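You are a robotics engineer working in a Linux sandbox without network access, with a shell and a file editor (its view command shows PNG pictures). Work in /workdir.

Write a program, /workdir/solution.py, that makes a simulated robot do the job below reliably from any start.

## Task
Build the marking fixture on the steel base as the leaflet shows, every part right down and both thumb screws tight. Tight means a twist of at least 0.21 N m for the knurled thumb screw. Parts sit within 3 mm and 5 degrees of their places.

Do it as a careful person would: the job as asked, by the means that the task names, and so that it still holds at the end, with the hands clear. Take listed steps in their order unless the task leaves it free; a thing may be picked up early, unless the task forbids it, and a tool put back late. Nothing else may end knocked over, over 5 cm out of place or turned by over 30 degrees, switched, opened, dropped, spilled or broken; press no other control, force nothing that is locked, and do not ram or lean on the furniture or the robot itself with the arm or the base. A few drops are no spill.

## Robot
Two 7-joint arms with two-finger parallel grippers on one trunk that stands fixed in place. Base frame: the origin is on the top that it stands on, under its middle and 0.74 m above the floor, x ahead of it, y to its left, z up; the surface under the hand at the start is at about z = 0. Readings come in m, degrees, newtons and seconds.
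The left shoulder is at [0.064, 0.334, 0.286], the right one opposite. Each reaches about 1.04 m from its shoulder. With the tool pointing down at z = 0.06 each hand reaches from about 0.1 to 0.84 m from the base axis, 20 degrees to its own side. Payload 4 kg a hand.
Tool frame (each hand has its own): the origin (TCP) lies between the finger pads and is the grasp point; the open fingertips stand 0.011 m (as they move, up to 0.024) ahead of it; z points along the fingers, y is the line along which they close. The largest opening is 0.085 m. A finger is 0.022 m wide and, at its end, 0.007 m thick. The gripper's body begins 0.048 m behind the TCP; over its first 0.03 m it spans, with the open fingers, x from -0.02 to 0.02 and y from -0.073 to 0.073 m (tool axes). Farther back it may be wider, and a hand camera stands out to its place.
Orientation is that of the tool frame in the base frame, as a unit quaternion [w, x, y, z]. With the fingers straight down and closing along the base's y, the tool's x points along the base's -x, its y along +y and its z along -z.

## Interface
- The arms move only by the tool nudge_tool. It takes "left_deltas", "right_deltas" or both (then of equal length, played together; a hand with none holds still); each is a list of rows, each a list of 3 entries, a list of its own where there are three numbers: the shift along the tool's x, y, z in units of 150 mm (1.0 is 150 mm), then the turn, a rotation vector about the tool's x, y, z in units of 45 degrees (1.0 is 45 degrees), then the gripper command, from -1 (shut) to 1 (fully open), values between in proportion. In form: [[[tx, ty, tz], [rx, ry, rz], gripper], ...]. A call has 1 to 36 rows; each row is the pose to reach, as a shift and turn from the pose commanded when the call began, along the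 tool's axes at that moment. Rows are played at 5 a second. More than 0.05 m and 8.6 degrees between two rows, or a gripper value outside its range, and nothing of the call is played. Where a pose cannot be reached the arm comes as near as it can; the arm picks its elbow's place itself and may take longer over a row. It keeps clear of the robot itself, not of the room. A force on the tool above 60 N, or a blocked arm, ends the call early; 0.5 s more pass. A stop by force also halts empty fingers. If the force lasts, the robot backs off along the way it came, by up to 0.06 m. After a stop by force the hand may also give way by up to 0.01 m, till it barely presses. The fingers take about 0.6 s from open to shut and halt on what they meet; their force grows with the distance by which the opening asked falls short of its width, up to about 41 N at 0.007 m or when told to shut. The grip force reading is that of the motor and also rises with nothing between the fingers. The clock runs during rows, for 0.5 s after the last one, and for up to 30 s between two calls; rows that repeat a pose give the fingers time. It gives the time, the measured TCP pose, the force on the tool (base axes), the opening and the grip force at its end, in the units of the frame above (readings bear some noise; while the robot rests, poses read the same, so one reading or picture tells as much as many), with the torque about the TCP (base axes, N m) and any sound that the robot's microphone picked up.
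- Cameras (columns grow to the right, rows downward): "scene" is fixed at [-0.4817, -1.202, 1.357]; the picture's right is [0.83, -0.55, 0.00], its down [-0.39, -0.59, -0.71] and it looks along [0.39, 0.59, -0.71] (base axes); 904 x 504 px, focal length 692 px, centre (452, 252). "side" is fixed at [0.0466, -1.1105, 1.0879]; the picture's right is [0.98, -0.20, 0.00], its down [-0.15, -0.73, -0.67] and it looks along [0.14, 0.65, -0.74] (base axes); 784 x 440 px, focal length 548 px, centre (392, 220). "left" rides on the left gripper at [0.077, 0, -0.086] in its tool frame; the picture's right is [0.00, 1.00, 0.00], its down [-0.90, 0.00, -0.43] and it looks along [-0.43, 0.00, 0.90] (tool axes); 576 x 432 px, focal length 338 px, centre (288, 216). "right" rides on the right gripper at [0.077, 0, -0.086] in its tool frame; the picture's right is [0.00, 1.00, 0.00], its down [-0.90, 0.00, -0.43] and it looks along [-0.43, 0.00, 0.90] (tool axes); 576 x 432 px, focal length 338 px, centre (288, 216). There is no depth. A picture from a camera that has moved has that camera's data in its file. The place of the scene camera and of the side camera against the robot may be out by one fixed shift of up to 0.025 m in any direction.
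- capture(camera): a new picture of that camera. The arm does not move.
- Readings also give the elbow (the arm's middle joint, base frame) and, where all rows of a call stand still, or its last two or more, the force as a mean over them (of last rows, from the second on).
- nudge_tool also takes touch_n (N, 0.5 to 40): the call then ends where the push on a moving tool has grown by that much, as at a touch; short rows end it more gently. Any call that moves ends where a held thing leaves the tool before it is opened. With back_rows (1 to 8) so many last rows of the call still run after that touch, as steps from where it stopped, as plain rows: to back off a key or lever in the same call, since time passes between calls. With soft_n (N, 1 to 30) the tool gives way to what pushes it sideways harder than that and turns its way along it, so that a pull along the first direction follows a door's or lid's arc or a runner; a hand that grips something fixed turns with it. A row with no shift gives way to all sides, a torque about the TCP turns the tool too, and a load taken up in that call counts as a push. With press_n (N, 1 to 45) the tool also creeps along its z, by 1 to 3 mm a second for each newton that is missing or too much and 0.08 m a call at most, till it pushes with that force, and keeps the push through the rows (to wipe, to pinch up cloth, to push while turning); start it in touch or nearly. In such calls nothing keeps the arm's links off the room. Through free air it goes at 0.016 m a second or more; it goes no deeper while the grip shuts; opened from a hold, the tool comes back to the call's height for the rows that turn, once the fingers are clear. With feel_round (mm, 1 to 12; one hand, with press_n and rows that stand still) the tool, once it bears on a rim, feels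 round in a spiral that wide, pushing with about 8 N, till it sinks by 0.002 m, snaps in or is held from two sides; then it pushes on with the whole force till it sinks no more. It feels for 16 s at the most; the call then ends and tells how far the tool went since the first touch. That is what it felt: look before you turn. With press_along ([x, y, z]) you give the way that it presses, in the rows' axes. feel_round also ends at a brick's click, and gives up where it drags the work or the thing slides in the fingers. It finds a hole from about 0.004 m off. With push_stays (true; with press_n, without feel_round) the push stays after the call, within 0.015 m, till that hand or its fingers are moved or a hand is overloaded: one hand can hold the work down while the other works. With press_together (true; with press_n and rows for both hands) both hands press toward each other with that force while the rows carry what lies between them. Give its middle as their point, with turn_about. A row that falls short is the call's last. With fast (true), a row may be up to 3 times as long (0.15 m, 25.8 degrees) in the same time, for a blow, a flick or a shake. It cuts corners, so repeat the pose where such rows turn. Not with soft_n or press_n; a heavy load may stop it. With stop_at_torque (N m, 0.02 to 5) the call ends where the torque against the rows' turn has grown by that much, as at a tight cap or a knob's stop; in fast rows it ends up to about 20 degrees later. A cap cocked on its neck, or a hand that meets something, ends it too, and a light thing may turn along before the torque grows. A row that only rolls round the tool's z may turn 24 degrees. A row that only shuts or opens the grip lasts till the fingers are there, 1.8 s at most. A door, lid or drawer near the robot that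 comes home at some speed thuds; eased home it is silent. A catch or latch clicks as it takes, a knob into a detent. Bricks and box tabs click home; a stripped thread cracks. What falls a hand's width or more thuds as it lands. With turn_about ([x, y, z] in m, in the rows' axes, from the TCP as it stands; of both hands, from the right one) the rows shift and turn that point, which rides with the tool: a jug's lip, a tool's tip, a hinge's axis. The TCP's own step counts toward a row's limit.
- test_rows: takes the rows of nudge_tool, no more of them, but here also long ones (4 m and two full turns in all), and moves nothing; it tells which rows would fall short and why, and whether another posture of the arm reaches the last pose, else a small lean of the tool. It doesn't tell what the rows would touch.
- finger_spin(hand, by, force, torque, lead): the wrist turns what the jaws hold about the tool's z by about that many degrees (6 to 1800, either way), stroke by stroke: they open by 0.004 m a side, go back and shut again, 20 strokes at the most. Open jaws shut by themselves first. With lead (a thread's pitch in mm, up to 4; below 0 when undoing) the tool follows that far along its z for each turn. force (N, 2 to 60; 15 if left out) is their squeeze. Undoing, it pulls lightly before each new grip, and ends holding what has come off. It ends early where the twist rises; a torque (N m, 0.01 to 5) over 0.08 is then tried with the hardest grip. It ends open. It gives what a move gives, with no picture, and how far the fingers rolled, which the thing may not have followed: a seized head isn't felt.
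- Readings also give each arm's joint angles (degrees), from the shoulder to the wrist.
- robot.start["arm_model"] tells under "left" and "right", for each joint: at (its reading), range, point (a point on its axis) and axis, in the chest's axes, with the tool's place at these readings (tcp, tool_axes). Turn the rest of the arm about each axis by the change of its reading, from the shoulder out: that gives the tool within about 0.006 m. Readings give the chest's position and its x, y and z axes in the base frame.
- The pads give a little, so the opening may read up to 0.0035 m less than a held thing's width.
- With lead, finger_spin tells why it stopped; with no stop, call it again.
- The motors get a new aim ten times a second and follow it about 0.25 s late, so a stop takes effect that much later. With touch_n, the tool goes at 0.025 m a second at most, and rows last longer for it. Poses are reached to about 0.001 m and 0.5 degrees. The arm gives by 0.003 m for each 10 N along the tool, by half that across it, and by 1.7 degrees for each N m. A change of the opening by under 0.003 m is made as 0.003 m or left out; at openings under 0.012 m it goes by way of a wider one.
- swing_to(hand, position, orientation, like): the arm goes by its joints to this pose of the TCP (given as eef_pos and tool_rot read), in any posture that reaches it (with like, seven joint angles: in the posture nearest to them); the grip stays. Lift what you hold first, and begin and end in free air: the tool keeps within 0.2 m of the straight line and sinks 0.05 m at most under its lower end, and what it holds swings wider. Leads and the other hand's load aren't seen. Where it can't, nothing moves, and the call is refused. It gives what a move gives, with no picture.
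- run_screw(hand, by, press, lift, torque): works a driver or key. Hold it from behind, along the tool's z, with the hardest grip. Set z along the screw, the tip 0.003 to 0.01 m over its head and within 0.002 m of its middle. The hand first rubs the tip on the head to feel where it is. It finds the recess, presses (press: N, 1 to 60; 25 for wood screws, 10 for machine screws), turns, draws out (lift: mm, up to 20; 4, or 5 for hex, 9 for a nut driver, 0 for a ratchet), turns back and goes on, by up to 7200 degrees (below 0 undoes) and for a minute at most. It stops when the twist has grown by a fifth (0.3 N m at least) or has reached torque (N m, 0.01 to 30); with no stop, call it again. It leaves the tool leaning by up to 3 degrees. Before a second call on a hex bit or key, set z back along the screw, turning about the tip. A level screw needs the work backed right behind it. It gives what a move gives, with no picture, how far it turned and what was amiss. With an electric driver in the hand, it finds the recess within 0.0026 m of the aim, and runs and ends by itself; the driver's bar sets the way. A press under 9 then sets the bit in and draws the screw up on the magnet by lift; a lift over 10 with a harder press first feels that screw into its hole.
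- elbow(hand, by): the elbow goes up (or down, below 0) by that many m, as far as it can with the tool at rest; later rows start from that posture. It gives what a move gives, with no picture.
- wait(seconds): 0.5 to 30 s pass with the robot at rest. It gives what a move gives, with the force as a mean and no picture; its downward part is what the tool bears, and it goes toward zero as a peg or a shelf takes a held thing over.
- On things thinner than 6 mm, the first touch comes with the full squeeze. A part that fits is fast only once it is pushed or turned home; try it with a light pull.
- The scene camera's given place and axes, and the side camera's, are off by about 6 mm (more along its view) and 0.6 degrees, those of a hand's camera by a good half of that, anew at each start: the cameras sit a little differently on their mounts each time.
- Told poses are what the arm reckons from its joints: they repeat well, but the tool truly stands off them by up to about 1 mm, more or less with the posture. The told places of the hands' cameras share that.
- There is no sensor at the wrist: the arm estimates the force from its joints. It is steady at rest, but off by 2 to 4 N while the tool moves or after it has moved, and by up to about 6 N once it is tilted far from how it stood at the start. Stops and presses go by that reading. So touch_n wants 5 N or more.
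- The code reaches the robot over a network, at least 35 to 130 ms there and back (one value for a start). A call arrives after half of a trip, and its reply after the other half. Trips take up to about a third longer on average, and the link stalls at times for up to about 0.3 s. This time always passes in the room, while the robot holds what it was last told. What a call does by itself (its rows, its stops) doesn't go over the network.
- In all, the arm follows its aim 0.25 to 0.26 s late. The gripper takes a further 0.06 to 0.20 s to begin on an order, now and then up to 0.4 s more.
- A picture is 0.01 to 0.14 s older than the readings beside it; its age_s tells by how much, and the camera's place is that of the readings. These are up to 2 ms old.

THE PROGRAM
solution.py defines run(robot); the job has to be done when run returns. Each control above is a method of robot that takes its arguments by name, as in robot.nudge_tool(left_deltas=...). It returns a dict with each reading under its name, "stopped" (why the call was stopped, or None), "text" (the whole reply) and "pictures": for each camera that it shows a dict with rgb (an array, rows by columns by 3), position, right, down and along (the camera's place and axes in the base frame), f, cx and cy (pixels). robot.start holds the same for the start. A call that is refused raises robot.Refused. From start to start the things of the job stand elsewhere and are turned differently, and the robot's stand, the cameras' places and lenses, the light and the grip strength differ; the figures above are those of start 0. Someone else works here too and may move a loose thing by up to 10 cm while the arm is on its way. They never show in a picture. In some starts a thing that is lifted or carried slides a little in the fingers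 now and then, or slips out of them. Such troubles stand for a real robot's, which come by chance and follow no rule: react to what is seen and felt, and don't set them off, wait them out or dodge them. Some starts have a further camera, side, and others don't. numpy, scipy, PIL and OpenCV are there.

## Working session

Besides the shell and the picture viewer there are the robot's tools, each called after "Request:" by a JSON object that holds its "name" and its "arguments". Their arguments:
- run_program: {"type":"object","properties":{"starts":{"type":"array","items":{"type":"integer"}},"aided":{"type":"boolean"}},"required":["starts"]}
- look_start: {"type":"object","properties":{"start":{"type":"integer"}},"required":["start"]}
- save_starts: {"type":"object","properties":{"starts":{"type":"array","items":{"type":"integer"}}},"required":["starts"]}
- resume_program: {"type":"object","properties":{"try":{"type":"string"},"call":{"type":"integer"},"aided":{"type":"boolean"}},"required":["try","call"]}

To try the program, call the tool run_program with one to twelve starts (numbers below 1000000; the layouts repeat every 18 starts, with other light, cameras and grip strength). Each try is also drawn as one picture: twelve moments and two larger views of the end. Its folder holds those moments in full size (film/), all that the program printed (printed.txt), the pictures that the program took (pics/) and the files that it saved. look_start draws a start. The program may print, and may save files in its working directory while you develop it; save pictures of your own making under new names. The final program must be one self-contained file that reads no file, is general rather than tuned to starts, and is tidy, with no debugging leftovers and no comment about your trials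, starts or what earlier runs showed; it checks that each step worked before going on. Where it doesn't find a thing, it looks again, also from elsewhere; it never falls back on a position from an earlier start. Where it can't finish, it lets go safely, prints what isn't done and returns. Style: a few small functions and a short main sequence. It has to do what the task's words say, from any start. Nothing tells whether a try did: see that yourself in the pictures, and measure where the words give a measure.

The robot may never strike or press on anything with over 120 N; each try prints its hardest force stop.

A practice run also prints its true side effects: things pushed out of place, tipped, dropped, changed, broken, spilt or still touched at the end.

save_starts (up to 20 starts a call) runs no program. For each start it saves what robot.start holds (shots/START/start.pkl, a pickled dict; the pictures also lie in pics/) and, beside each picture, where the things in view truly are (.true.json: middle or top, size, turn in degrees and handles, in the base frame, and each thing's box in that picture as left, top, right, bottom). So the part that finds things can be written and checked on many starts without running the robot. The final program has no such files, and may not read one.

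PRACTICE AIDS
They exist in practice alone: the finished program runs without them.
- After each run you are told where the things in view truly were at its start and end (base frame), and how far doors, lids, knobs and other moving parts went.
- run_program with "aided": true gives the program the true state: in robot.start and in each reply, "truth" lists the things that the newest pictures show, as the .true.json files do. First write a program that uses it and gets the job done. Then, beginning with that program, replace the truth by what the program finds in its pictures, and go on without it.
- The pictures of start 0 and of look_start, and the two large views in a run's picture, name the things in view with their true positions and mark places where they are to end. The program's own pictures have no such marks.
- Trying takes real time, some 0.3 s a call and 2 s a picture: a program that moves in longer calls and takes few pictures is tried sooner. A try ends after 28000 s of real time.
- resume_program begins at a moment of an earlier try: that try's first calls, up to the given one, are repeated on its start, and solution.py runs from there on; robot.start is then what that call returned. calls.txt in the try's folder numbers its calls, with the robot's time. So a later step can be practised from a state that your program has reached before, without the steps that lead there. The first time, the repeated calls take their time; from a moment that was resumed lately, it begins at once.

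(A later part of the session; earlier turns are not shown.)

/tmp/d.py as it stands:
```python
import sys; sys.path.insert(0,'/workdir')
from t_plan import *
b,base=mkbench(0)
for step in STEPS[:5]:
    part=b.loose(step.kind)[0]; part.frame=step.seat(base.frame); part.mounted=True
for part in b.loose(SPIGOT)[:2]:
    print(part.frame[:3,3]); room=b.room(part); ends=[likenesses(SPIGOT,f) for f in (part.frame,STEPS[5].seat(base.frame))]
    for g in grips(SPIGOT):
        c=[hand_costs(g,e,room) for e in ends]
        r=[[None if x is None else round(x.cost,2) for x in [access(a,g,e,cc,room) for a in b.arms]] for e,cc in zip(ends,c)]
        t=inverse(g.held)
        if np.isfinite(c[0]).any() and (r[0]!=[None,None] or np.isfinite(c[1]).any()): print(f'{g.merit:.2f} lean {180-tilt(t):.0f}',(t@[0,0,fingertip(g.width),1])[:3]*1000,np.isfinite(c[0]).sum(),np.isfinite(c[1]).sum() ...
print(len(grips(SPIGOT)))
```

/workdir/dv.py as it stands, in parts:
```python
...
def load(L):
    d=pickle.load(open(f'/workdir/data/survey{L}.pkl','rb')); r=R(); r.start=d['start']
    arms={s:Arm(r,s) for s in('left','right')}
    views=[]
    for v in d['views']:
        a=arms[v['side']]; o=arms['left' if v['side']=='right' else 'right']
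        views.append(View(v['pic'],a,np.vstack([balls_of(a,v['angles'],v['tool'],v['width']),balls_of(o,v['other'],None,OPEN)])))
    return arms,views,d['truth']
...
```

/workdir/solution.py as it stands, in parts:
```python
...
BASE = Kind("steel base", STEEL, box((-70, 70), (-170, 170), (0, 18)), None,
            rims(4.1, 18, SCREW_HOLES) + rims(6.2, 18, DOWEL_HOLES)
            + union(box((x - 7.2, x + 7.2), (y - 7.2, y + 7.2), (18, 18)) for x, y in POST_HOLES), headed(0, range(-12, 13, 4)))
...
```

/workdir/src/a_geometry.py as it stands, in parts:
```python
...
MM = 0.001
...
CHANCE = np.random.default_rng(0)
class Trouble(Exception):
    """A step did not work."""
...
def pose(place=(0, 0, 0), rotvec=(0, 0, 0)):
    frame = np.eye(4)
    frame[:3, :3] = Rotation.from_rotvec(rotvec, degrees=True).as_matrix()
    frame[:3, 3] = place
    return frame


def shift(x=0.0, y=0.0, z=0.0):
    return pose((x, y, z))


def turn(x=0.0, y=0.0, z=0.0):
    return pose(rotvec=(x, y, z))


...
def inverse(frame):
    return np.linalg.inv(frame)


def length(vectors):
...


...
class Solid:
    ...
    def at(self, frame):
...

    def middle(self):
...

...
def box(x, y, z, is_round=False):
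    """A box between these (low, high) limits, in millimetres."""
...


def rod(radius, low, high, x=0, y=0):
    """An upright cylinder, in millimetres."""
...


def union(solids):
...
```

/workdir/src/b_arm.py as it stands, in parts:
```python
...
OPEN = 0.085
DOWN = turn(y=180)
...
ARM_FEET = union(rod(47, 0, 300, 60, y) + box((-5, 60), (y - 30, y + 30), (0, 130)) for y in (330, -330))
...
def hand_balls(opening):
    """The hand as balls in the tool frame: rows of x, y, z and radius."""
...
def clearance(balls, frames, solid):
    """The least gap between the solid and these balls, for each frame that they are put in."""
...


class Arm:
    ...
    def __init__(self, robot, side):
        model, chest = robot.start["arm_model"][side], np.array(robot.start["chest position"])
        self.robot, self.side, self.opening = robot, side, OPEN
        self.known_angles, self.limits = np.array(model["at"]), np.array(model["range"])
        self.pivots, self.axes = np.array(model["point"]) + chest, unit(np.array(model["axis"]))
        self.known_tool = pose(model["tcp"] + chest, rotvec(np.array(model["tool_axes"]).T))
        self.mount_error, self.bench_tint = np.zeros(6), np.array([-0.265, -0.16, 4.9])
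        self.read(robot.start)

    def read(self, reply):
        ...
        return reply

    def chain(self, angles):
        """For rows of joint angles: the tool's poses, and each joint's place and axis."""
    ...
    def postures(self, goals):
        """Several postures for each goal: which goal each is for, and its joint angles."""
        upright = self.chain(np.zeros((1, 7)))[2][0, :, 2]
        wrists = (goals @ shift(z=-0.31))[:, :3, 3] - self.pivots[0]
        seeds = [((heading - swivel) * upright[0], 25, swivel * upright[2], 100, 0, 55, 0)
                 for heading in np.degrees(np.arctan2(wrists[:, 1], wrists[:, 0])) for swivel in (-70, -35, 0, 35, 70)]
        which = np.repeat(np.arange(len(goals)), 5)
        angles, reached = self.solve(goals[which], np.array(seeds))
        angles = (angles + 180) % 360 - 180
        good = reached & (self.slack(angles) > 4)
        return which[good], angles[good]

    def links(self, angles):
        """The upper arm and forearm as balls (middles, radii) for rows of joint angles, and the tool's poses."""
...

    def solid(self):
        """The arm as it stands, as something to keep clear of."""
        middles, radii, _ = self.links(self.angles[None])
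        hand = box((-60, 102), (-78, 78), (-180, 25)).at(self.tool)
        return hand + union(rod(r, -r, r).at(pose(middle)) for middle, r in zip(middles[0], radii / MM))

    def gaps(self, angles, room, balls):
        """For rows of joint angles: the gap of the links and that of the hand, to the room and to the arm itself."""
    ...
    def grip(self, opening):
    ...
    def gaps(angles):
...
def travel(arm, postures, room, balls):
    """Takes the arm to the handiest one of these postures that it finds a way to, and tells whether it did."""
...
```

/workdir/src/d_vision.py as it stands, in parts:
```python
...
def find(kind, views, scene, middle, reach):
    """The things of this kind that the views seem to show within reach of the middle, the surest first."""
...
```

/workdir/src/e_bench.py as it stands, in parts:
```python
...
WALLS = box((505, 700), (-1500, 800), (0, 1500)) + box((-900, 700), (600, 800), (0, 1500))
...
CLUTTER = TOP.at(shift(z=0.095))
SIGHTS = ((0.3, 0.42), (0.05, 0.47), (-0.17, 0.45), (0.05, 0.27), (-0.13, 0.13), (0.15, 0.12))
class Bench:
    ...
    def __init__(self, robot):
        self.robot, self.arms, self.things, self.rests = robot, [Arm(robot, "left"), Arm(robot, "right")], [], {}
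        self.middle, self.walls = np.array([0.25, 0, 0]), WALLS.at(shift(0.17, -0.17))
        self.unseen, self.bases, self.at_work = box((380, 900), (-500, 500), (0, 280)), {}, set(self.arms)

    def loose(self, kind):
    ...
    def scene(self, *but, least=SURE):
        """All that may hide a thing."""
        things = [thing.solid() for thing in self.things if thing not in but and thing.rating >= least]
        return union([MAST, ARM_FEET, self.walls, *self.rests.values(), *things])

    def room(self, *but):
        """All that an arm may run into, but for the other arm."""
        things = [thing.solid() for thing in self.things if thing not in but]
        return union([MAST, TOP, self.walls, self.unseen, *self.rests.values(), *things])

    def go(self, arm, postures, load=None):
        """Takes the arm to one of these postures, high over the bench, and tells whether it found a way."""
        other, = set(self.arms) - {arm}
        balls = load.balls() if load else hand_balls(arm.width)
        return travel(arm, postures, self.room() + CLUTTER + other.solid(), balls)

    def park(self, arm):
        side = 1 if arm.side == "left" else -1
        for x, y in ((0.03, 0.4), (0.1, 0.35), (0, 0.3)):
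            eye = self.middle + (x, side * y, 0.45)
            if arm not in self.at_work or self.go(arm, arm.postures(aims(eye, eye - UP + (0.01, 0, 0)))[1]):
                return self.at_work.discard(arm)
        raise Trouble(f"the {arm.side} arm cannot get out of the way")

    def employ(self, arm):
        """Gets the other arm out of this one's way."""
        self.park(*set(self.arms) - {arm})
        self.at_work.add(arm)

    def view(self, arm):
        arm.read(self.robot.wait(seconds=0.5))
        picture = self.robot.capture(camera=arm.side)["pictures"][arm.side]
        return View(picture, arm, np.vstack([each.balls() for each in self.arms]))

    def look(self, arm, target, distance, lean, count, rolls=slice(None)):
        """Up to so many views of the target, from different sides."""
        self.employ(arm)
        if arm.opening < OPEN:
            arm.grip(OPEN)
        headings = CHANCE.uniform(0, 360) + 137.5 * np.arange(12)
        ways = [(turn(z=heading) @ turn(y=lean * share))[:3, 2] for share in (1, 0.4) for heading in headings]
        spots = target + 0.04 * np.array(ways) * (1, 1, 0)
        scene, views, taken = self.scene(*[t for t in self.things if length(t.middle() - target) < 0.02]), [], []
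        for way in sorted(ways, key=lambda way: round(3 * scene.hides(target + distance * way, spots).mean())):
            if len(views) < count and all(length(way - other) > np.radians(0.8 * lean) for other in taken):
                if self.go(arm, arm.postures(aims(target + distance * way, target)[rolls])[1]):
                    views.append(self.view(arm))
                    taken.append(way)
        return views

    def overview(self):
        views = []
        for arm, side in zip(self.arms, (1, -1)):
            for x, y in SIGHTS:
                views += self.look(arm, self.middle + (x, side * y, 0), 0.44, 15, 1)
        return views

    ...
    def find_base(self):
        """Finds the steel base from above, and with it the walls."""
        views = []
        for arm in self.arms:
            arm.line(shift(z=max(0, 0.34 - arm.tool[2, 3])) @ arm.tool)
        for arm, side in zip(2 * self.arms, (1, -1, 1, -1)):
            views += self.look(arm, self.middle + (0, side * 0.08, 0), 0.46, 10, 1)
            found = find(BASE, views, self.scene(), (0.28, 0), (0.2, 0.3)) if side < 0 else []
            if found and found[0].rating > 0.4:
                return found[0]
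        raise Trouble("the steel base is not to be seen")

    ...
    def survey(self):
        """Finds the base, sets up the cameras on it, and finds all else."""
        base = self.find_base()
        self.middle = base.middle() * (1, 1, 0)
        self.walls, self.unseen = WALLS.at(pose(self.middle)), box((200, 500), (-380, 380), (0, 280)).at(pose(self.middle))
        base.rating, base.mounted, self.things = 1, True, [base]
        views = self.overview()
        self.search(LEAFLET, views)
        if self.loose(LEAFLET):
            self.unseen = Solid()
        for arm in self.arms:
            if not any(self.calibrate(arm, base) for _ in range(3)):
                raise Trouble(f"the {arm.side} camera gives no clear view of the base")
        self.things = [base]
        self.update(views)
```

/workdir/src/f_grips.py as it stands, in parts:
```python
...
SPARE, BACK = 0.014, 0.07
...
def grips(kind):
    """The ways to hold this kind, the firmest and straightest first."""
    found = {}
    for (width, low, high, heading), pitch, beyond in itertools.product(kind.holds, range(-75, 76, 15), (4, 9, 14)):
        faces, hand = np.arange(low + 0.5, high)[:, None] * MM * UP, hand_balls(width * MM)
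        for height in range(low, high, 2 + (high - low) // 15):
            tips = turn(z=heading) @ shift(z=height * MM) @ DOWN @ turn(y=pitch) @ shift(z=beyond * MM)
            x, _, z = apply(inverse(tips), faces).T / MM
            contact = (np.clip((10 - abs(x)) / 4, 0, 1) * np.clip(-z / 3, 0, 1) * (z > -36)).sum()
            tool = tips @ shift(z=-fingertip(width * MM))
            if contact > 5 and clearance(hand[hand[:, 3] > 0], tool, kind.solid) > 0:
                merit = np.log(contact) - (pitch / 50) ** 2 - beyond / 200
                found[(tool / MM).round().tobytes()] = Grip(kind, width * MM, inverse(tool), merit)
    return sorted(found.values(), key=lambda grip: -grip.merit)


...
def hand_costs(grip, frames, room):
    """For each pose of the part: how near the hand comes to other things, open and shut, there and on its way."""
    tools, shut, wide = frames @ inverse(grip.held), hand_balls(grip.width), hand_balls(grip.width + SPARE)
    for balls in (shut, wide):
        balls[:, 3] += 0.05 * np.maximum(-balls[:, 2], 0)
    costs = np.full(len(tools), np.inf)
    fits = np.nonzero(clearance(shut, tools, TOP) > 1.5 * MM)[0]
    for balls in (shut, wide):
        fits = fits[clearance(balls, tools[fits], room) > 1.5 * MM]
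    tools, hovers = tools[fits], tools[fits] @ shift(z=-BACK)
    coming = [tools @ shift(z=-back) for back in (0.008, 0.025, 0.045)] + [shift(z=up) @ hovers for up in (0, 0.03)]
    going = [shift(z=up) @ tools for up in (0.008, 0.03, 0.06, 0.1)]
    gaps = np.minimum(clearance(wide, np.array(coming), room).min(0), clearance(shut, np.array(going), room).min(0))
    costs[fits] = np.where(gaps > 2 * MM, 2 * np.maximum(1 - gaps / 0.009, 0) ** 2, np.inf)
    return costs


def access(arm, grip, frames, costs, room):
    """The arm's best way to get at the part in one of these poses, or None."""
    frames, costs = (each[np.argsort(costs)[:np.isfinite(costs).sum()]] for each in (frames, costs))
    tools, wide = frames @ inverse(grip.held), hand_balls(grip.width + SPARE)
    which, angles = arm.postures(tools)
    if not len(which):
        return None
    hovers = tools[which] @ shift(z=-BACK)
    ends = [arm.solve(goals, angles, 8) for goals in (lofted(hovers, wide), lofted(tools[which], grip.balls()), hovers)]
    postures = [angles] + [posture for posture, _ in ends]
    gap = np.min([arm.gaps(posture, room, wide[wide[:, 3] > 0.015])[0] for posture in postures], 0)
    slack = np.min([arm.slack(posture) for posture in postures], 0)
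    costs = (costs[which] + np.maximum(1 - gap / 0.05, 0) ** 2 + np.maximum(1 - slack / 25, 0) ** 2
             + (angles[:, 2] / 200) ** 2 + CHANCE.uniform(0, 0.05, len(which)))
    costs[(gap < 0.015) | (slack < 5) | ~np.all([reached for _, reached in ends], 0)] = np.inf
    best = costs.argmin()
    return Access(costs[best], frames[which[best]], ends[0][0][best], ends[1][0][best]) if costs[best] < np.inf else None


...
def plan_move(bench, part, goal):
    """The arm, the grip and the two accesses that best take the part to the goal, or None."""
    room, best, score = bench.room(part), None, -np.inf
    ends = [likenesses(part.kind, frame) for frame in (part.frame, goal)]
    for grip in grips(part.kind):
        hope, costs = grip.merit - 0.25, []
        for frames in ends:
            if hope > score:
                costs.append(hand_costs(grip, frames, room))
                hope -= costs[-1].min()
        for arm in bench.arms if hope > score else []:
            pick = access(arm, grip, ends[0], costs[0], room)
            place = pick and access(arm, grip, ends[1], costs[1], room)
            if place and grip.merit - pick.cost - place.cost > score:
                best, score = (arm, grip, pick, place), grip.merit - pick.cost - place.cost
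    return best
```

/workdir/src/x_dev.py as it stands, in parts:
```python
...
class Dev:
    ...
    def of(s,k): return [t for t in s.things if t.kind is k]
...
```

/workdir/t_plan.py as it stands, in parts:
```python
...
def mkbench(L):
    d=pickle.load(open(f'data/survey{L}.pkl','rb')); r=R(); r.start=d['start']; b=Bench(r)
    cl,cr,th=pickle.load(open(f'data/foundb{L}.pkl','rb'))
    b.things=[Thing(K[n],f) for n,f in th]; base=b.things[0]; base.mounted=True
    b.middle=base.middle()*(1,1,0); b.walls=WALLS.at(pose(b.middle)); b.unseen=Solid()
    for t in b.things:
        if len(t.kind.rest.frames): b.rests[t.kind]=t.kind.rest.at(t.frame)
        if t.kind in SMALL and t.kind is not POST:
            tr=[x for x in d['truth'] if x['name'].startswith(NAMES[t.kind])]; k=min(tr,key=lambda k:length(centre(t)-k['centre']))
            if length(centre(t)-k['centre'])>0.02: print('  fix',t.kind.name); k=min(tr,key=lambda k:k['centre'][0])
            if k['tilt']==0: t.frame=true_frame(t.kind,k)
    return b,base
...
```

```bash
cd /workdir && python - <<'E'
p='src/f_grips.py'; s=open(p).read()
s=s.replace('''            if contact > 5 and clearance(hand[hand[:, 3] > 0], tool, kind.solid) > 0:
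                merit = np.log(contact) - (pitch / 50) ** 2 - beyond / 200
''','''            if contact > 5 and clearance(hand[hand[:, 3] > 0], tool, kind.solid) > 0:
                merit = -8 / contact - abs(pitch) / 100 - (pitch / 70) ** 2 - beyond / 500
''')
s=s.replace("costs.append(hand_costs(grip, frames, room))","costs.append(hand_costs(grip, frames, room + ARM_FEET))")
s=s.replace("2 * np.maximum(1 - gaps / 0.009, 0) ** 2","np.maximum(1 - gaps / 0.009, 0) ** 2")
s=s.replace("grip.merit - 0.25","grip.merit - 0.15")
open(p,'w').write(s)
p='src/b_arm.py'; s=open(p).read()
s=s.replace("np.array(seeds))","np.reshape(seeds, (-1, 7)))")
open(p,'w').write(s)
E
sed -i 's/r=\[\[None if x is None/r=[[None if x is None/; s/\[access(a,g,e,cc,room) for a in b.arms\]/[access(a,g,e,cc,room) if np.isfinite(cc).any() else None for a in b.arms]/; s/hand_costs(g,e,room)/hand_costs(g,e,room+ARM_FEET)/' /tmp/d.py; OMP_NUM_THREADS=1 python /tmp/d.py
```

```text
[0.226 0.387 0.   ]
-0.93 lean 15 [1.0353 0.     6.1363] 6 0 [[None, np.float64(0.01)], [None, None]]
-0.94 lean 15 [2.3294 0.     5.3067] 6 0 [[None, np.float64(0.02)], [None, None]]
-0.94 lean 15 [2.3294 0.     7.3067] 6 0 [[None, np.float64(0.01)], [None, None]]
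-0.94 lean 15 [1.0353 0.     8.1363] 6 0 [[None, np.float64(0.01)], [None, None]]
-0.95 lean 15 [3.6235 0.     4.477 ] 6 0 [[None, np.float64(0.01)], [None, None]]
-0.95 lean 15 [3.6235 0.     6.477 ] 6 0 [[None, np.float64(0.01)], [None, None]]
-0.98 lean 15 [2.3294 0.     9.3067] 6 0 [[None, np.float64(0.01)], [None, None]]
-1.04 lean 15 [ 1.0353  0.     10.1363] 6 0 [[None, np.float64(0.01)], [None, None]]
-1.13 lean 15 [ 2.3294  0.     11.3067] 6 0 [[None, np.float64(0.02)], [None, None]]
-1.23 lean 30 [2.     0.     8.5359] 7 0 [[np.float64(0.33), np.float64(0.01)], [None, None]]
-1.23 lean 30 [-2.      0.      8.5359] 7 0 [[np.float64(0.41), np.float64(0.0)], [None, None]]
-1.23 lean 30 [4.5    0.     8.2058] 7 0 [[np.float64(0.36), np.float64(0.0)], [None, None]]
-1.23 lean 30 [-4.5     0.      8.2058] 7 0 [[np.float64(0.4), np.float64(0.01)], [None, None]]
-1.24 lean 30 [7.     0.     7.8756] 7 0 [[np.float64(0.36), np.float64(0.01)], [None, None]]
-1.24 lean 30 [-7.      0.      7.8756] 7 0 [[np.float64(0.42), np.float64(0.0)], [None, None]]
-1.24 lean 30 [ 4.5     0.     10.2058] 7 0 [[np.float64(0.35), np.float64(0.01)], [None, None]]
-1.24 lean 30 [-4.5     0.     10.2058] 7 0 [[np.float64(0.45), np.float64(0.0)], [None, None]]
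-1.26 lean 15 [ 1.0353  0.     12.1363] 6 0 [[None, np.float64(0.02)], [None, None]]
-1.31 lean 30 [ 2.      0.     10.5359] 7 0 [[np.float64(0.33), np.float64(0.0)], [None, None]]
-1.31 lean 30 [-2.      0.     10.5359] 7 0 [[np.float64(0.42), np.float64(0.01)], [None, None]]
-1.33 lean 30 [ 4.5     0.     12.2058] 7 0 [[np.float64(0.35), np.float64(0.0)], [None, None]]
-1.33 lean 30 [-4.5     0.     12.2058] 7 0 [[np.float64(0.43), np.float64(0.0)], [None, None]]
-1.51 lean 30 [ 2.      0.     12.5359] 7 0 [[np.float64(0.36), np.float64(0.0)], [None, None]]
-1.51 lean 30 [-2.      0.     12.5359] 7 0 [[np.float64(0.43), np.float64(0.0)], [None, None]]
-1.61 lean 45 [6.364 0.    9.636] 2 0 [[np.float64(0.02), np.float64(0.02)], [None, None]]
-1.61 lean 45 [ 6.364  0.    11.636] 2 0 [[np.float64(0.03), np.float64(0.01)], [None, None]]
-1.61 lean 45 [-6.364  0.     9.636] 7 0 [[np.float64(0.08), np.float64(0.01)], [None, None]]
-1.61 lean 45 [-6.364  0.    11.636] 7 0 [[np.float64(0.07), np.float64(0.0)], [None, None]]
-1.63 lean 45 [ 9.8995  0.     10.1005] 1 0 [[np.float64(0.06), np.float64(0.0)], [None, None]]
-1.63 lean 45 [-9.8995  0.     10.1005] 6 0 [[np.float64(0.12), np.float64(0.0)], [None, None]]
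-1.63 lean 45 [ 6.364  0.    13.636] 2 0 [[np.float64(0.03), np.float64(0.0)], [None, None]]
-1.63 lean 45 [-6.364  0.    13.636] 7 0 [[np.float64(0.06), np.float64(0.02)], [None, None]]
-1.64 lean 15 [ 1.0353  0.     14.1363] 6 0 [[None, np.float64(0.0)], [None, None]]
-1.65 lean 45 [ 2.8284  0.     11.1716] 2 0 [[np.float64(0.04), np.float64(0.02)], [None, None]]
-1.65 lean 45 [-2.8284  0.     11.1716] 7 0 [[np.float64(0.08), np.float64(0.02)], [None, None]]
-1.81 lean 45 [ 2.8284  0.     13.1716] 2 0 [[np.float64(0.04), np.float64(0.01)], [None, None]]
-1.81 lean 45 [-2.8284  0.     13.1716] 7 0 [[np.float64(0.09), np.float64(0.02)], [None, None]]
-1.85 lean 30 [ 2.      0.     14.5359] 7 0 [[np.float64(0.33), np.float64(0.0)], [None, None]]
-1.85 lean 30 [-2.      0.     14.5359] 7 0 [[np.float64(0.4), np.float64(0.0)], [None, None]]
-2.08 lean 60 [-7.7942  0.     11.5   ] 2 0 [[np.float64(0.14), np.float64(0.13)], [None, None]]
-2.09 lean 60 [-7.7942  0.     13.5   ] 2 0 [[np.float64(0.1), np.float64(0.09)], [None, None]]
-2.09 lean 60 [-3.4641  0.     12.    ] 2 0 [[np.float64(0.07), np.float64(0.12)], [None, None]]
-2.09 lean 45 [ 2.8284  0.     15.1716] 2 0 [[np.float64(0.01), np.float64(0.02)], [None, None]]
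-2.09 lean 45 [-2.8284  0.     15.1716] 7 0 [[np.float64(0.08), np.float64(0.0)], [None, None]]
-2.15 lean 60 [-7.7942  0.     15.5   ] 3 0 [[np.float64(0.1), np.float64(0.08)], [None, None]]
-2.16 lean 60 [-12.1244   0.      13.    ] 3 0 [[np.float64(0.11), np.float64(0.1)], [None, None]]
-2.17 lean 60 [-3.4641  0.     14.    ] 2 0 [[np.float64(0.11), np.float64(0.11)], [None, None]]
-2.34 lean 60 [-3.4641  0.     16.    ] 3 0 [[np.float64(0.08), np.float64(0.06)], [None, None]]
-2.68 lean 60 [-3.4641  0.     18.    ] 7 0 [[np.float64(0.09), np.float64(0.04)], [None, None]]
[0.025 0.191 0.   ]
-0.75 lean 0 [0. 0. 3.] 19 0 [[None, np.float64(0.0)], [None, None]]
-0.75 lean 0 [0. 0. 5.] 19 0 [[None, np.float64(0.0)], [None, None]]
-0.75 lean 0 [0. 0. 7.] 19 0 [[None, np.float64(0.0)], [None, None]]
-0.75 lean 0 [0. 0. 8.] 19 0 [[None, np.float64(0.0)], [None, None]]
-0.76 lean 0 [0. 0. 6.] 19 0 [[None, np.float64(0.0)], [None, None]]
-0.76 lean 0 [0. 0. 2.] 19 0 [[None, np.float64(0.01)], [None, None]]
-0.76 lean 0 [0. 0. 4.] 19 0 [[None, np.float64(0.0)], [None, None]]
-0.79 lean 0 [0. 0. 9.] 19 0 [[None, np.float64(0.0)], [None, None]]
-0.85 lean 0 [ 0.  0. 10.] 19 0 [[None, np.float64(0.0)], [None, None]]
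-0.93 lean 15 [1.0353 0.     6.1363] 17 0 [[None, np.float64(0.0)], [None, None]]
-0.93 lean 15 [-1.0353  0.      6.1363] 18 0 [[None, np.float64(0.0)], [None, None]]
-0.94 lean 15 [2.3294 0.     5.3067] 17 0 [[None, np.float64(0.0)], [None, None]]
-0.94 lean 15 [2.3294 0.     7.3067] 17 0 [[None, np.float64(0.0)], [None, None]]
-0.94 lean 15 [-2.3294  0.      5.3067] 18 0 [[None, np.float64(0.0)], [None, None]]
-0.94 lean 15 [-2.3294  0.      7.3067] 18 0 [[None, np.float64(0.0)], [None, None]]
-0.94 lean 15 [1.0353 0.     8.1363] 17 0 [[None, np.float64(0.01)], [None, None]]
-0.94 lean 15 [-1.0353  0.      8.1363] 18 0 [[None, np.float64(0.0)], [None, None]]
-0.95 lean 15 [3.6235 0.     4.477 ] 17 0 [[None, np.float64(0.0)], [None, None]]
-0.95 lean 15 [3.6235 0.     6.477 ] 17 0 [[None, np.float64(0.0)], [None, None]]
-0.95 lean 15 [-3.6235  0.      4.477 ] 18 0 [[None, np.float64(0.0)], [None, None]]
-0.95 lean 15 [-3.6235  0.      6.477 ] 18 0 [[None, np.float64(0.01)], [None, None]]
-0.96 lean 0 [ 0.  0. 11.] 19 0 [[None, np.float64(0.0)], [None, None]]
-0.98 lean 15 [2.3294 0.     9.3067] 17 0 [[None, np.float64(0.01)], [None, None]]
-0.98 lean 15 [-2.3294  0.      9.3067] 18 0 [[None, np.float64(0.0)], [None, None]]
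-1.04 lean 15 [ 1.0353  0.     10.1363] 17 0 [[None, np.float64(0.01)], [None, None]]
-1.04 lean 15 [-1.0353  0.     10.1363] 18 0 [[None, np.float64(0.0)], [None, None]]
-1.07 lean 0 [ 0.  0. 12.] 19 18 [[None, np.float64(0.0)], [np.float64(0.01), np.float64(0.56)]]
-1.13 lean 15 [ 2.3294  0.     11.3067] 17 0 [[None, np.float64(0.01)], [None, None]]
-1.13 lean 15 [-2.3294  0.     11.3067] 18 0 [[None, np.float64(0.0)], [None, None]]
-1.23 lean 30 [2.     0.     8.5359] 10 0 [[np.float64(0.54), np.float64(0.01)], [None, None]]
-1.23 lean 30 [-2.      0.      8.5359] 12 0 [[np.float64(0.39), np.float64(0.01)], [None, None]]
-1.23 lean 30 [4.5    0.     8.2058] 11 0 [[np.float64(0.56), np.float64(0.02)], [None, None]]
-1.23 lean 30 [-4.5     0.      8.2058] 13 0 [[np.float64(0.4), np.float64(0.01)], [None, None]]
-1.24 lean 30 [7.     0.     7.8756] 11 0 [[np.float64(0.55), np.float64(0.02)], [None, None]]
-1.24 lean 30 [-7.      0.      7.8756] 13 0 [[np.float64(0.42), np.float64(0.03)], [None, None]]
-1.24 lean 30 [ 4.5     0.     10.2058] 11 0 [[np.float64(0.53), np.float64(0.0)], [None, None]]
-1.24 lean 30 [-4.5     0.     10.2058] 13 0 [[np.float64(0.44), np.float64(0.0)], [None, None]]
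-1.26 lean 15 [ 1.0353  0.     12.1363] 17 0 [[None, np.float64(0.0)], [None, None]]
-1.26 lean 15 [-1.0353  0.     12.1363] 18 0 [[None, np.float64(0.0)], [None, None]]
-1.31 lean 30 [ 2.      0.     10.5359] 10 0 [[np.float64(0.5), np.float64(0.0)], [None, None]]
-1.31 lean 30 [-2.      0.     10.5359] 12 0 [[np.float64(0.39), np.float64(0.01)], [None, None]]
-1.33 lean 30 [ 4.5     0.     12.2058] 11 0 [[np.float64(0.54), np.float64(0.0)], [None, None]]
-1.33 lean 30 [-4.5     0.     12.2058] 13 0 [[np.float64(0.41), np.float64(0.0)], [None, None]]
-1.46 lean 0 [ 0.  0. 14.] 19 24 [[None, np.float64(0.0)], [np.float64(0.0), np.float64(0.55)]]
-1.51 lean 30 [ 2.      0.     12.5359] 10 0 [[np.float64(0.52), np.float64(0.01)], [None, None]]
-1.51 lean 30 [-2.      0.     12.5359] 12 0 [[np.float64(0.38), np.float64(0.02)], [None, None]]
-1.61 lean 45 [6.364 0.    9.636] 7 0 [[np.float64(0.17), np.float64(0.03)], [None, None]]
-1.61 lean 45 [ 6.364  0.    11.636] 7 0 [[np.float64(0.15), np.float64(0.01)], [None, None]]
-1.61 lean 45 [-6.364  0.     9.636] 10 0 [[np.float64(0.22), np.float64(0.02)], [None, None]]
-1.61 lean 45 [-6.364  0.    11.636] 10 0 [[np.float64(0.23), np.float64(0.01)], [None, None]]
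-1.63 lean 45 [ 9.8995  0.     10.1005] 7 0 [[np.float64(0.19), np.float64(0.01)], [None, None]]
-1.63 lean 45 [-9.8995  0.     10.1005] 10 0 [[np.float64(0.21), np.float64(0.03)], [None, None]]
-1.63 lean 45 [ 6.364  0.    13.636] 7 0 [[np.float64(0.15), np.float64(0.01)], [None, None]]
-1.63 lean 45 [-6.364  0.    13.636] 10 0 [[np.float64(0.22), np.float64(0.02)], [None, None]]
-1.64 lean 15 [ 1.0353  0.     14.1363] 17 0 [[None, np.float64(0.0)], [None, None]]
-1.64 lean 15 [-1.0353  0.     14.1363] 18 0 [[None, np.float64(0.0)], [None, None]]
-1.65 lean 45 [ 2.8284  0.     11.1716] 7 0 [[np.float64(0.16), np.float64(0.04)], [None, None]]
-1.65 lean 45 [-2.8284  0.     11.1716] 10 0 [[np.float64(0.17), np.float64(0.01)], [None, None]]
-1.81 lean 45 [ 2.8284  0.     13.1716] 7 0 [[np.float64(0.16), np.float64(0.02)], [None, None]]
-1.81 lean 45 [-2.8284  0.     13.1716] 10 0 [[np.float64(0.2), np.float64(0.02)], [None, None]]
-1.85 lean 30 [ 2.      0.     14.5359] 10 0 [[np.float64(0.52), np.float64(0.0)], [None, None]]
-1.85 lean 30 [-2.      0.     14.5359] 12 0 [[np.float64(0.41), np.float64(0.02)], [None, None]]
-2.08 lean 60 [-7.7942  0.     11.5   ] 9 0 [[np.float64(0.16), np.float64(0.09)], [None, None]]
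-2.09 lean 60 [-7.7942  0.     13.5   ] 9 0 [[np.float64(0.09), np.float64(0.07)], [None, None]]
-2.09 lean 60 [-3.4641  0.     12.    ] 8 0 [[np.float64(0.11), np.float64(0.08)], [None, None]]
-2.09 lean 45 [ 2.8284  0.     15.1716] 8 0 [[np.float64(0.16), np.float64(0.02)], [None, None]]
-2.09 lean 45 [-2.8284  0.     15.1716] 10 0 [[np.float64(0.18), np.float64(0.02)], [None, None]]
-2.15 lean 60 [-7.7942  0.     15.5   ] 9 0 [[np.float64(0.09), np.float64(0.03)], [None, None]]
-2.16 lean 60 [-12.1244   0.      13.    ] 9 0 [[np.float64(0.1), np.float64(0.06)], [None, None]]
-2.17 lean 60 [-3.4641  0.     14.    ] 9 0 [[np.float64(0.13), np.float64(0.06)], [None, None]]
-2.34 lean 60 [-3.4641  0.     16.    ] 9 0 [[np.float64(0.11), np.float64(0.07)], [None, None]]
-2.68 lean 60 [-3.4641  0.     18.    ] 9 0 [[np.float64(0.1), np.float64(0.07)], [None, None]]
190
```

```bash
cd /workdir && python - <<'E'
p='src/b_arm.py'; s=open(p).read()
s=s.replace('''    def solid(self):
        """The arm as it stands, as something to keep clear of."""
        middles, radii, _ = self.links(self.angles[None])
        hand = box((-60, 102), (-78, 78), (-180, 25)).at(self.tool)
        return hand + union(rod(r, -r, r).at(pose(middle)) for middle, r in zip(middles[0], radii / MM))
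''','''    def solid(self, angles):
        """The arm in this posture, as something to keep clear of."""
        (middles,), radii, (tool,) = self.links(angles[None])
        hand = box((-60, 102), (-78, 78), (-180, 25)).at(tool)
        return hand + union(rod(r, -r, r).at(pose(middle)) for middle, r in zip(middles, radii / MM))
''')
s=s.replace('''        self.robot, self.side, self.opening = robot, side, OPEN
''','''        self.robot, self.side, self.sign, self.opening = robot, side, 1 if side == "left" else -1, OPEN
''')
open(p,'w').write(s)

p='src/e_bench.py'; s=open(p).read()
s=s.replace('''        self.middle, self.walls = np.array([0.25, 0, 0]), WALLS.at(shift(0.17, -0.17))
        self.unseen, self.bases, self.at_work = box((380, 900), (-500, 500), (0, 280)), {}, set(self.arms)
''','''        self.middle, self.bases = np.array([0.17, -0.17, 0]), {}
        self.unseen = box((380, 900), (-500, 500), (0, 280))

    def other(self, arm):
        return self.arms[arm is self.arms[0]]
''')
s=s.replace("self.walls, *self.rests","WALLS.at(pose(self.middle)), *self.rests").replace("self.walls, self.unseen, *self","WALLS.at(pose(self.middle)), self.unseen, *self")
i=s.index("    def go(self"); j=s.index("    def view(self")
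s=s[:i]+'''    def go(self, arm, postures, load=None):
        """Takes the arm to one of these postures, high over the bench, and tells whether it found a way."""
        other = self.other(arm)
        balls = load.balls() if load else hand_balls(arm.width)
        return travel(arm, postures, self.room() + CLUTTER + other.solid(other.angles), balls)

    def parking(self, arm):
        """The posture in which the arm waits."""
        postures = arm.postures((shift(0.42, self.middle[1] + 0.45 * arm.sign, 0.42) @ DOWN @ turn(z=180))[None])[1]
        return postures[abs(postures[:, 2]).argmin()]

    def park(self, arm):
        posture = self.parking(arm)
        if length(arm.tool[:3, 3] - arm.chain(posture[None])[0][0, :3, 3]) > 0.01 and not self.go(arm, posture[None]):
            raise Trouble(f"the {arm.side} arm cannot get out of the way")

'''+s[j:]
s=s.replace("        self.employ(arm)\n","        self.park(self.other(arm))\n")
s=s.replace('''        for arm, side in zip(self.arms, (1, -1)):
            for x, y in SIGHTS:
                views += self.look(arm, self.middle + (x, side * y, 0), 0.44, 15, 1)
''','''        for arm, (x, y) in itertools.product(self.arms, SIGHTS):
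            views += self.look(arm, self.middle + (x, y * arm.sign, 0), 0.44, 15, 1)
''')
s=s.replace('''        for arm, side in zip(2 * self.arms, (1, -1, 1, -1)):
            views += self.look(arm, self.middle + (0, side * 0.08, 0), 0.46, 10, 1)
            found = find(BASE, views, self.scene(), (0.28, 0), (0.2, 0.3)) if side < 0 else []
''','''        for arm in 2 * self.arms:
            views += [view for y in (-0.1, 0.05) for view in self.look(arm, np.array([0.27, y, 0]), 0.46, 12, 1)]
            found = find(BASE, views, self.scene(), (0.28, 0), (0.2, 0.3))
''')
s=s.replace("self.walls, self.unseen = WALLS.at(pose(self.middle)), box(","self.unseen = box(")
open(p,'w').write(s)

p='src/f_grips.py'; s=open(p).read()
s=s.replace('''    frames, costs = (each[np.argsort(costs)[:np.isfinite(costs).sum()]] for each in (frames, costs))
    tools, wide = frames @ inverse(grip.held), hand_balls(grip.width + SPARE)
''','''    frames, costs = frames[costs < np.inf], costs[costs < np.inf]
    tools, wide = frames @ inverse(grip.held), hand_balls(grip.width + SPARE)
''')
s=s.replace('''    gap = np.min([arm.gaps(posture, room, wide[wide[:, 3] > 0.015])[0] for posture in postures], 0)
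''','''    gap = np.min([arm.gaps(posture, room, wide[wide[:, 3] > 0.015]) for posture in postures], (0, 1))
''')
s=s.replace("+ (angles[:, 2] / 200) ** 2 + CHANCE","+ (angles[:, 2] / 200) ** 2 + np.maximum(-arm.sign * tools[which, 1, 3], 0) + CHANCE")
s=s.replace('''    room, best, score = bench.room(part), None, -np.inf
''','''    room, best, score = bench.room(part), None, -np.inf
    rooms = {bench.other(idle): room + idle.solid(bench.parking(idle)) for idle in bench.arms}
''').replace("costs[0], room)","costs[0], rooms[arm])").replace("costs[1], room)","costs[1], rooms[arm])")
open(p,'w').write(s)
E
sed -i 's/b.walls=WALLS.at(pose(b.middle)); //' t_plan.py
OMP_NUM_THREADS=1 python t_plan.py 0 1 2 3 4 5 6 7 8 > /tmp/p1.txt & OMP_NUM_THREADS=1 python t_plan.py 9 10 11 12 13 14 15 16 17 > /tmp/p2.txt; wait; cat /tmp/p1.txt /tmp/p2.txt | awk '/^L/||/NONE/||/fix/{print;next}{split($0,a," c"); split(a[2],b,"[/ ]"); if (b[1]+b[2]>0.6 || $NF+0>8) print}'; head -15 /tmp/p1.txt;  head -15 /tmp/p2.txt
```

```text
L0
 spigot  [0.226 0.387 0.011] t0 NONE 1.5s
 spigot  [0.025 0.191 0.011] t0 NONE 2.9s
 brass p [0.23  0.05  0.019] t156 NONE 1.1s
 grooved [ 0.32 -0.54] t0 r m-0.80 c0.03/0.10 lean30/30 tip59 j3 -28/0 12.0s
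  fix dowel
L1
 dowel   [ 0.212 -0.336  0.015] t0 NONE 1.4s
 thumb s [ 0.535 -0.358  0.012] t90 NONE 1.4s
 spigot  [0.192 0.41  0.011] t0 NONE 2.8s
L2
 dowel   [ 0.56 -0.38] t0 r m-0.78 c0.14/0.76 lean0/0 tip17 j3 -16/-85 2.8s
 thumb s [ 0.244 -0.42   0.015] t90 NONE 1.0s
 spigot  [0.192 0.44  0.011] t0 NONE 2.5s
 spigot  [0.433 0.485 0.011] t0 NONE 1.6s
L3
 thumb s [ 0.31 -0.37] t0 r m-0.94 c0.18/0.14 lean15/15 tip27 j3 -32/17 10.0s
 thumb s [ 0.47 -0.36] t90 r m-2.86 c0.05/0.73 lean21/75 tip38 j3 18/12 1.2s
 spigot  [0.183 0.477 0.011] t0 NONE 2.8s
 brass p [0.09 0.41] t0 l m-1.71 c0.69/0.24 lean45/45 tip28 j3 -1/-23 4.8s
L4
 dowel   [ 0.55 -0.18] t0 l m-0.78 c0.47/0.17 lean0/0 tip17 j3 22/-12 3.1s
 thumb s [ 0.403 -0.522  0.016] t90 NONE 5.1s
L5
 spigot  [0.173 0.359 0.011] t0 NONE 2.9s
 spigot  [0.12  0.225 0.011] t0 NONE 2.9s
L6
 dowel   [ 0.24 -0.36] t0 l m-0.78 c0.95/0.07 lean0/0 tip17 j3 -5/-15 4.5s
 thumb s [ 0.401 -0.349  0.019] t106 NONE 1.0s
 spigot  [0.261 0.368 0.011] t0 NONE 3.2s
 spigot  [0.175 0.373 0.011] t0 NONE 2.6s
L7
 thumb s [ 0.47 -0.54] t90 r m-1.31 c0.66/0.00 lean60/30 tip30 j3 -27/-3 0.7s
 spigot  [0.092 0.216 0.011] t0 NONE 2.6s
 spigot  [0.322 0.35  0.011] t0 NONE 2.8s
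L8
 thumb s [ 0.21 -0.3 ] t90 l m-2.10 c0.54/0.10 lean30/60 tip29 j3 14/-46 2.1s
 spigot  [0.164 0.395 0.011] t0 NONE 2.5s
L9
 spigot  [0.268 0.437 0.011] t0 NONE 2.9s
 spigot  [0.176 0.276 0.011] t0 NONE 2.9s
L10
 dowel   [ 0.27 -0.35] t0 l m-0.78 c0.91/0.07 lean0/0 tip17 j3 20/-22 3.3s
 spigot  [0.091 0.227 0.011] t0 NONE 2.2s
L11
 dowel   [ 0.142 -0.341  0.015] t0 NONE 1.8s
 thumb s [ 0.487 -0.469  0.014] t90 NONE 2.7s
 thumb s [ 0.472 -0.337  0.014] t90 NONE 0.7s
 spigot  [0.04  0.199 0.011] t0 NONE 2.8s
L12
 thumb s [ 0.54 -0.45] t90 r m-2.10 c0.43/0.26 lean33/60 tip29 j3 -4/47 2.6s
 spigot  [0.164 0.384 0.011] t0 NONE 2.2s
 spigot  [0.313 0.391 0.014] t17 NONE 1.7s
L13
 nest pl [0.354 0.345 0.018] t0 NONE 0.7s
 thumb s [ 0.24 -0.3 ] t90 r m-1.23 c0.50/0.23 lean60/30 tip28 j3 -46/-24 1.7s
 spigot  [0.112 0.515 0.011] t0 NONE 3.4s
L14
 dowel   [ 0.18 -0.17] t0 l m-0.78 c0.18/0.65 lean0/0 tip17 j3 2/-59 3.2s
 thumb s [ 0.28 -0.42] t90 r m-2.65 c0.59/0.50 lean21/75 tip34 j3 -13/58 3.4s
 spigot  [0.188 0.49  0.011] t0 NONE 3.5s
 brass p [0.236 0.359 0.006] t90 NONE 1.0s
L15
 nest pl [0.311 0.35  0.02 ] t0 NONE 0.9s
 thumb s [ 0.31 -0.24] t0 r m-0.94 c0.11/0.24 lean15/15 tip27 j3 14/7 13.0s
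 spigot  [0.219 0.598 0.011] t0 NONE 3.3s
 spigot  [0.35 0.62] t0 l m-1.07 c0.22/0.40 lean0/0 tip12 j3 2/-42 2.6s
L16
 dowel   [ 0.4  -0.45] t0 r m-0.78 c0.04/0.66 lean0/0 tip17 j3 10/-56 2.7s
 thumb s [ 0.48 -0.48] t90 r m-2.65 c0.20/0.41 lean21/75 tip34 j3 -70/54 2.6s
 thumb s [ 0.512 -0.399  0.014] t90 NONE 2.1s
 spigot  [0.182 0.474 0.011] t0 NONE 2.9s
L17
 dowel   [ 0.12 -0.18] t0 l m-0.78 c0.18/0.64 lean0/0 tip17 j3 3/-47 3.4s
 thumb s [ 0.35 -0.32] t0 r m-0.93 c0.08/0.18 lean15/15 tip25 j3 -24/8 9.9s
 spigot  [0.207 0.538 0.011] t0 NONE 2.7s
 spigot  [0.18  0.305 0.011] t0 NONE 2.6s
L0
 dowel   [ 0.41 -0.44] t0 r m-0.78 c0.00/0.30 lean0/0 tip17 j3 1/-41 1.9s
 dowel   [ 0.38 -0.48] t0 r m-1.85 c0.01/0.55 lean30/30 tip23 j3 0/-53 3.4s
 nest pl [0.28 0.09] t0 l m-1.24 c0.17/0.17 lean0/0 tip2 j3 14/-2 0.7s
 thumb s [ 0.44 -0.58] t90 r m-2.22 c0.49/0.11 lean30/60 tip24 j3 -1/-47 2.5s
 thumb s [ 0.22 -0.65] t90 r m-1.64 c0.09/0.07 lean45/45 tip26 j3 -17/-0 1.0s
 spigot  [0.226 0.387 0.011] t0 NONE 1.5s
 spigot  [0.025 0.191 0.011] t0 NONE 2.9s
 spigot  [0.52 0.17] t0 l m-1.07 c0.00/0.29 lean0/0 tip12 j3 13/-20 1.5s
 brass p [0.06 0.07] t0 r m-0.98 c0.11/0.16 lean30/30 tip22 j3 -18/9 4.1s
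 brass p [0.4 0. ] t0 l m-0.70 c0.00/0.19 lean0/0 tip24 j3 3/6 2.7s
 brass p [0.23  0.05  0.019] t156 NONE 1.1s
 grooved [ 0.33 -0.48] t0 r m-0.27 c0.18/0.04 lean0/0 tip51 j3 -34/-35 3.0s
 grooved [ 0.32 -0.54] t0 r m-0.80 c0.03/0.10 lean30/30 tip59 j3 -28/0 12.0s
 beam sh [ 0.27 -0.39] t0 r m-0.49 c0.20/0.13 lean15/15 tip55 j3 -2/-6 2.7s
L9
 dowel   [ 0.57 -0.35] t0 r m-1.64 c0.26/0.06 lean15/15 tip22 j3 -12/4 3.2s
 dowel   [ 0.47 -0.07] t0 l m-0.78 c0.07/0.16 lean0/0 tip17 j3 2/2 2.1s
 nest pl [0.43 0.19] t0 l m-1.24 c0.01/0.06 lean0/0 tip2 j3 6/-6 0.5s
 thumb s [ 0.36 -0.4 ] t0 r m-0.75 c0.22/0.08 lean0/0 tip26 j3 -43/-3 3.0s
 thumb s [ 0.32 -0.49] t101 r m-1.60 c0.40/0.01 lean56/45 tip28 j3 -17/0 0.8s
 spigot  [0.268 0.437 0.011] t0 NONE 2.9s
 spigot  [0.176 0.276 0.011] t0 NONE 2.9s
 spigot  [0.52 0.45] t0 l m-1.07 c0.04/0.13 lean0/0 tip12 j3 27/-1 1.1s
 brass p [0.52 0.29] t0 l m-0.70 c0.00/0.02 lean0/0 tip24 j3 4/12 2.4s
 brass p [0.65 0.31] t0 l m-0.70 c0.01/0.08 lean0/0 tip24 j3 -12/4 2.6s
 brass p [0.38 0.46] t0 l m-0.70 c0.17/0.16 lean0/0 tip24 j3 -10/-2 2.7s
 grooved [ 0.42 -0.48] t0 r m-0.27 c0.01/0.07 lean0/0 tip51 j3 21/-8 0.2s
 grooved [ 0.43 -0.42] t0 r m-0.27 c0.01/0.14 lean0/0 tip51 j3 -1/-15 0.3s
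 beam sh [ 0.29 -0.28] t0 l m-0.27 c0.29/0.07 lean0/0 tip51 j3 -4/17 1.8s
```

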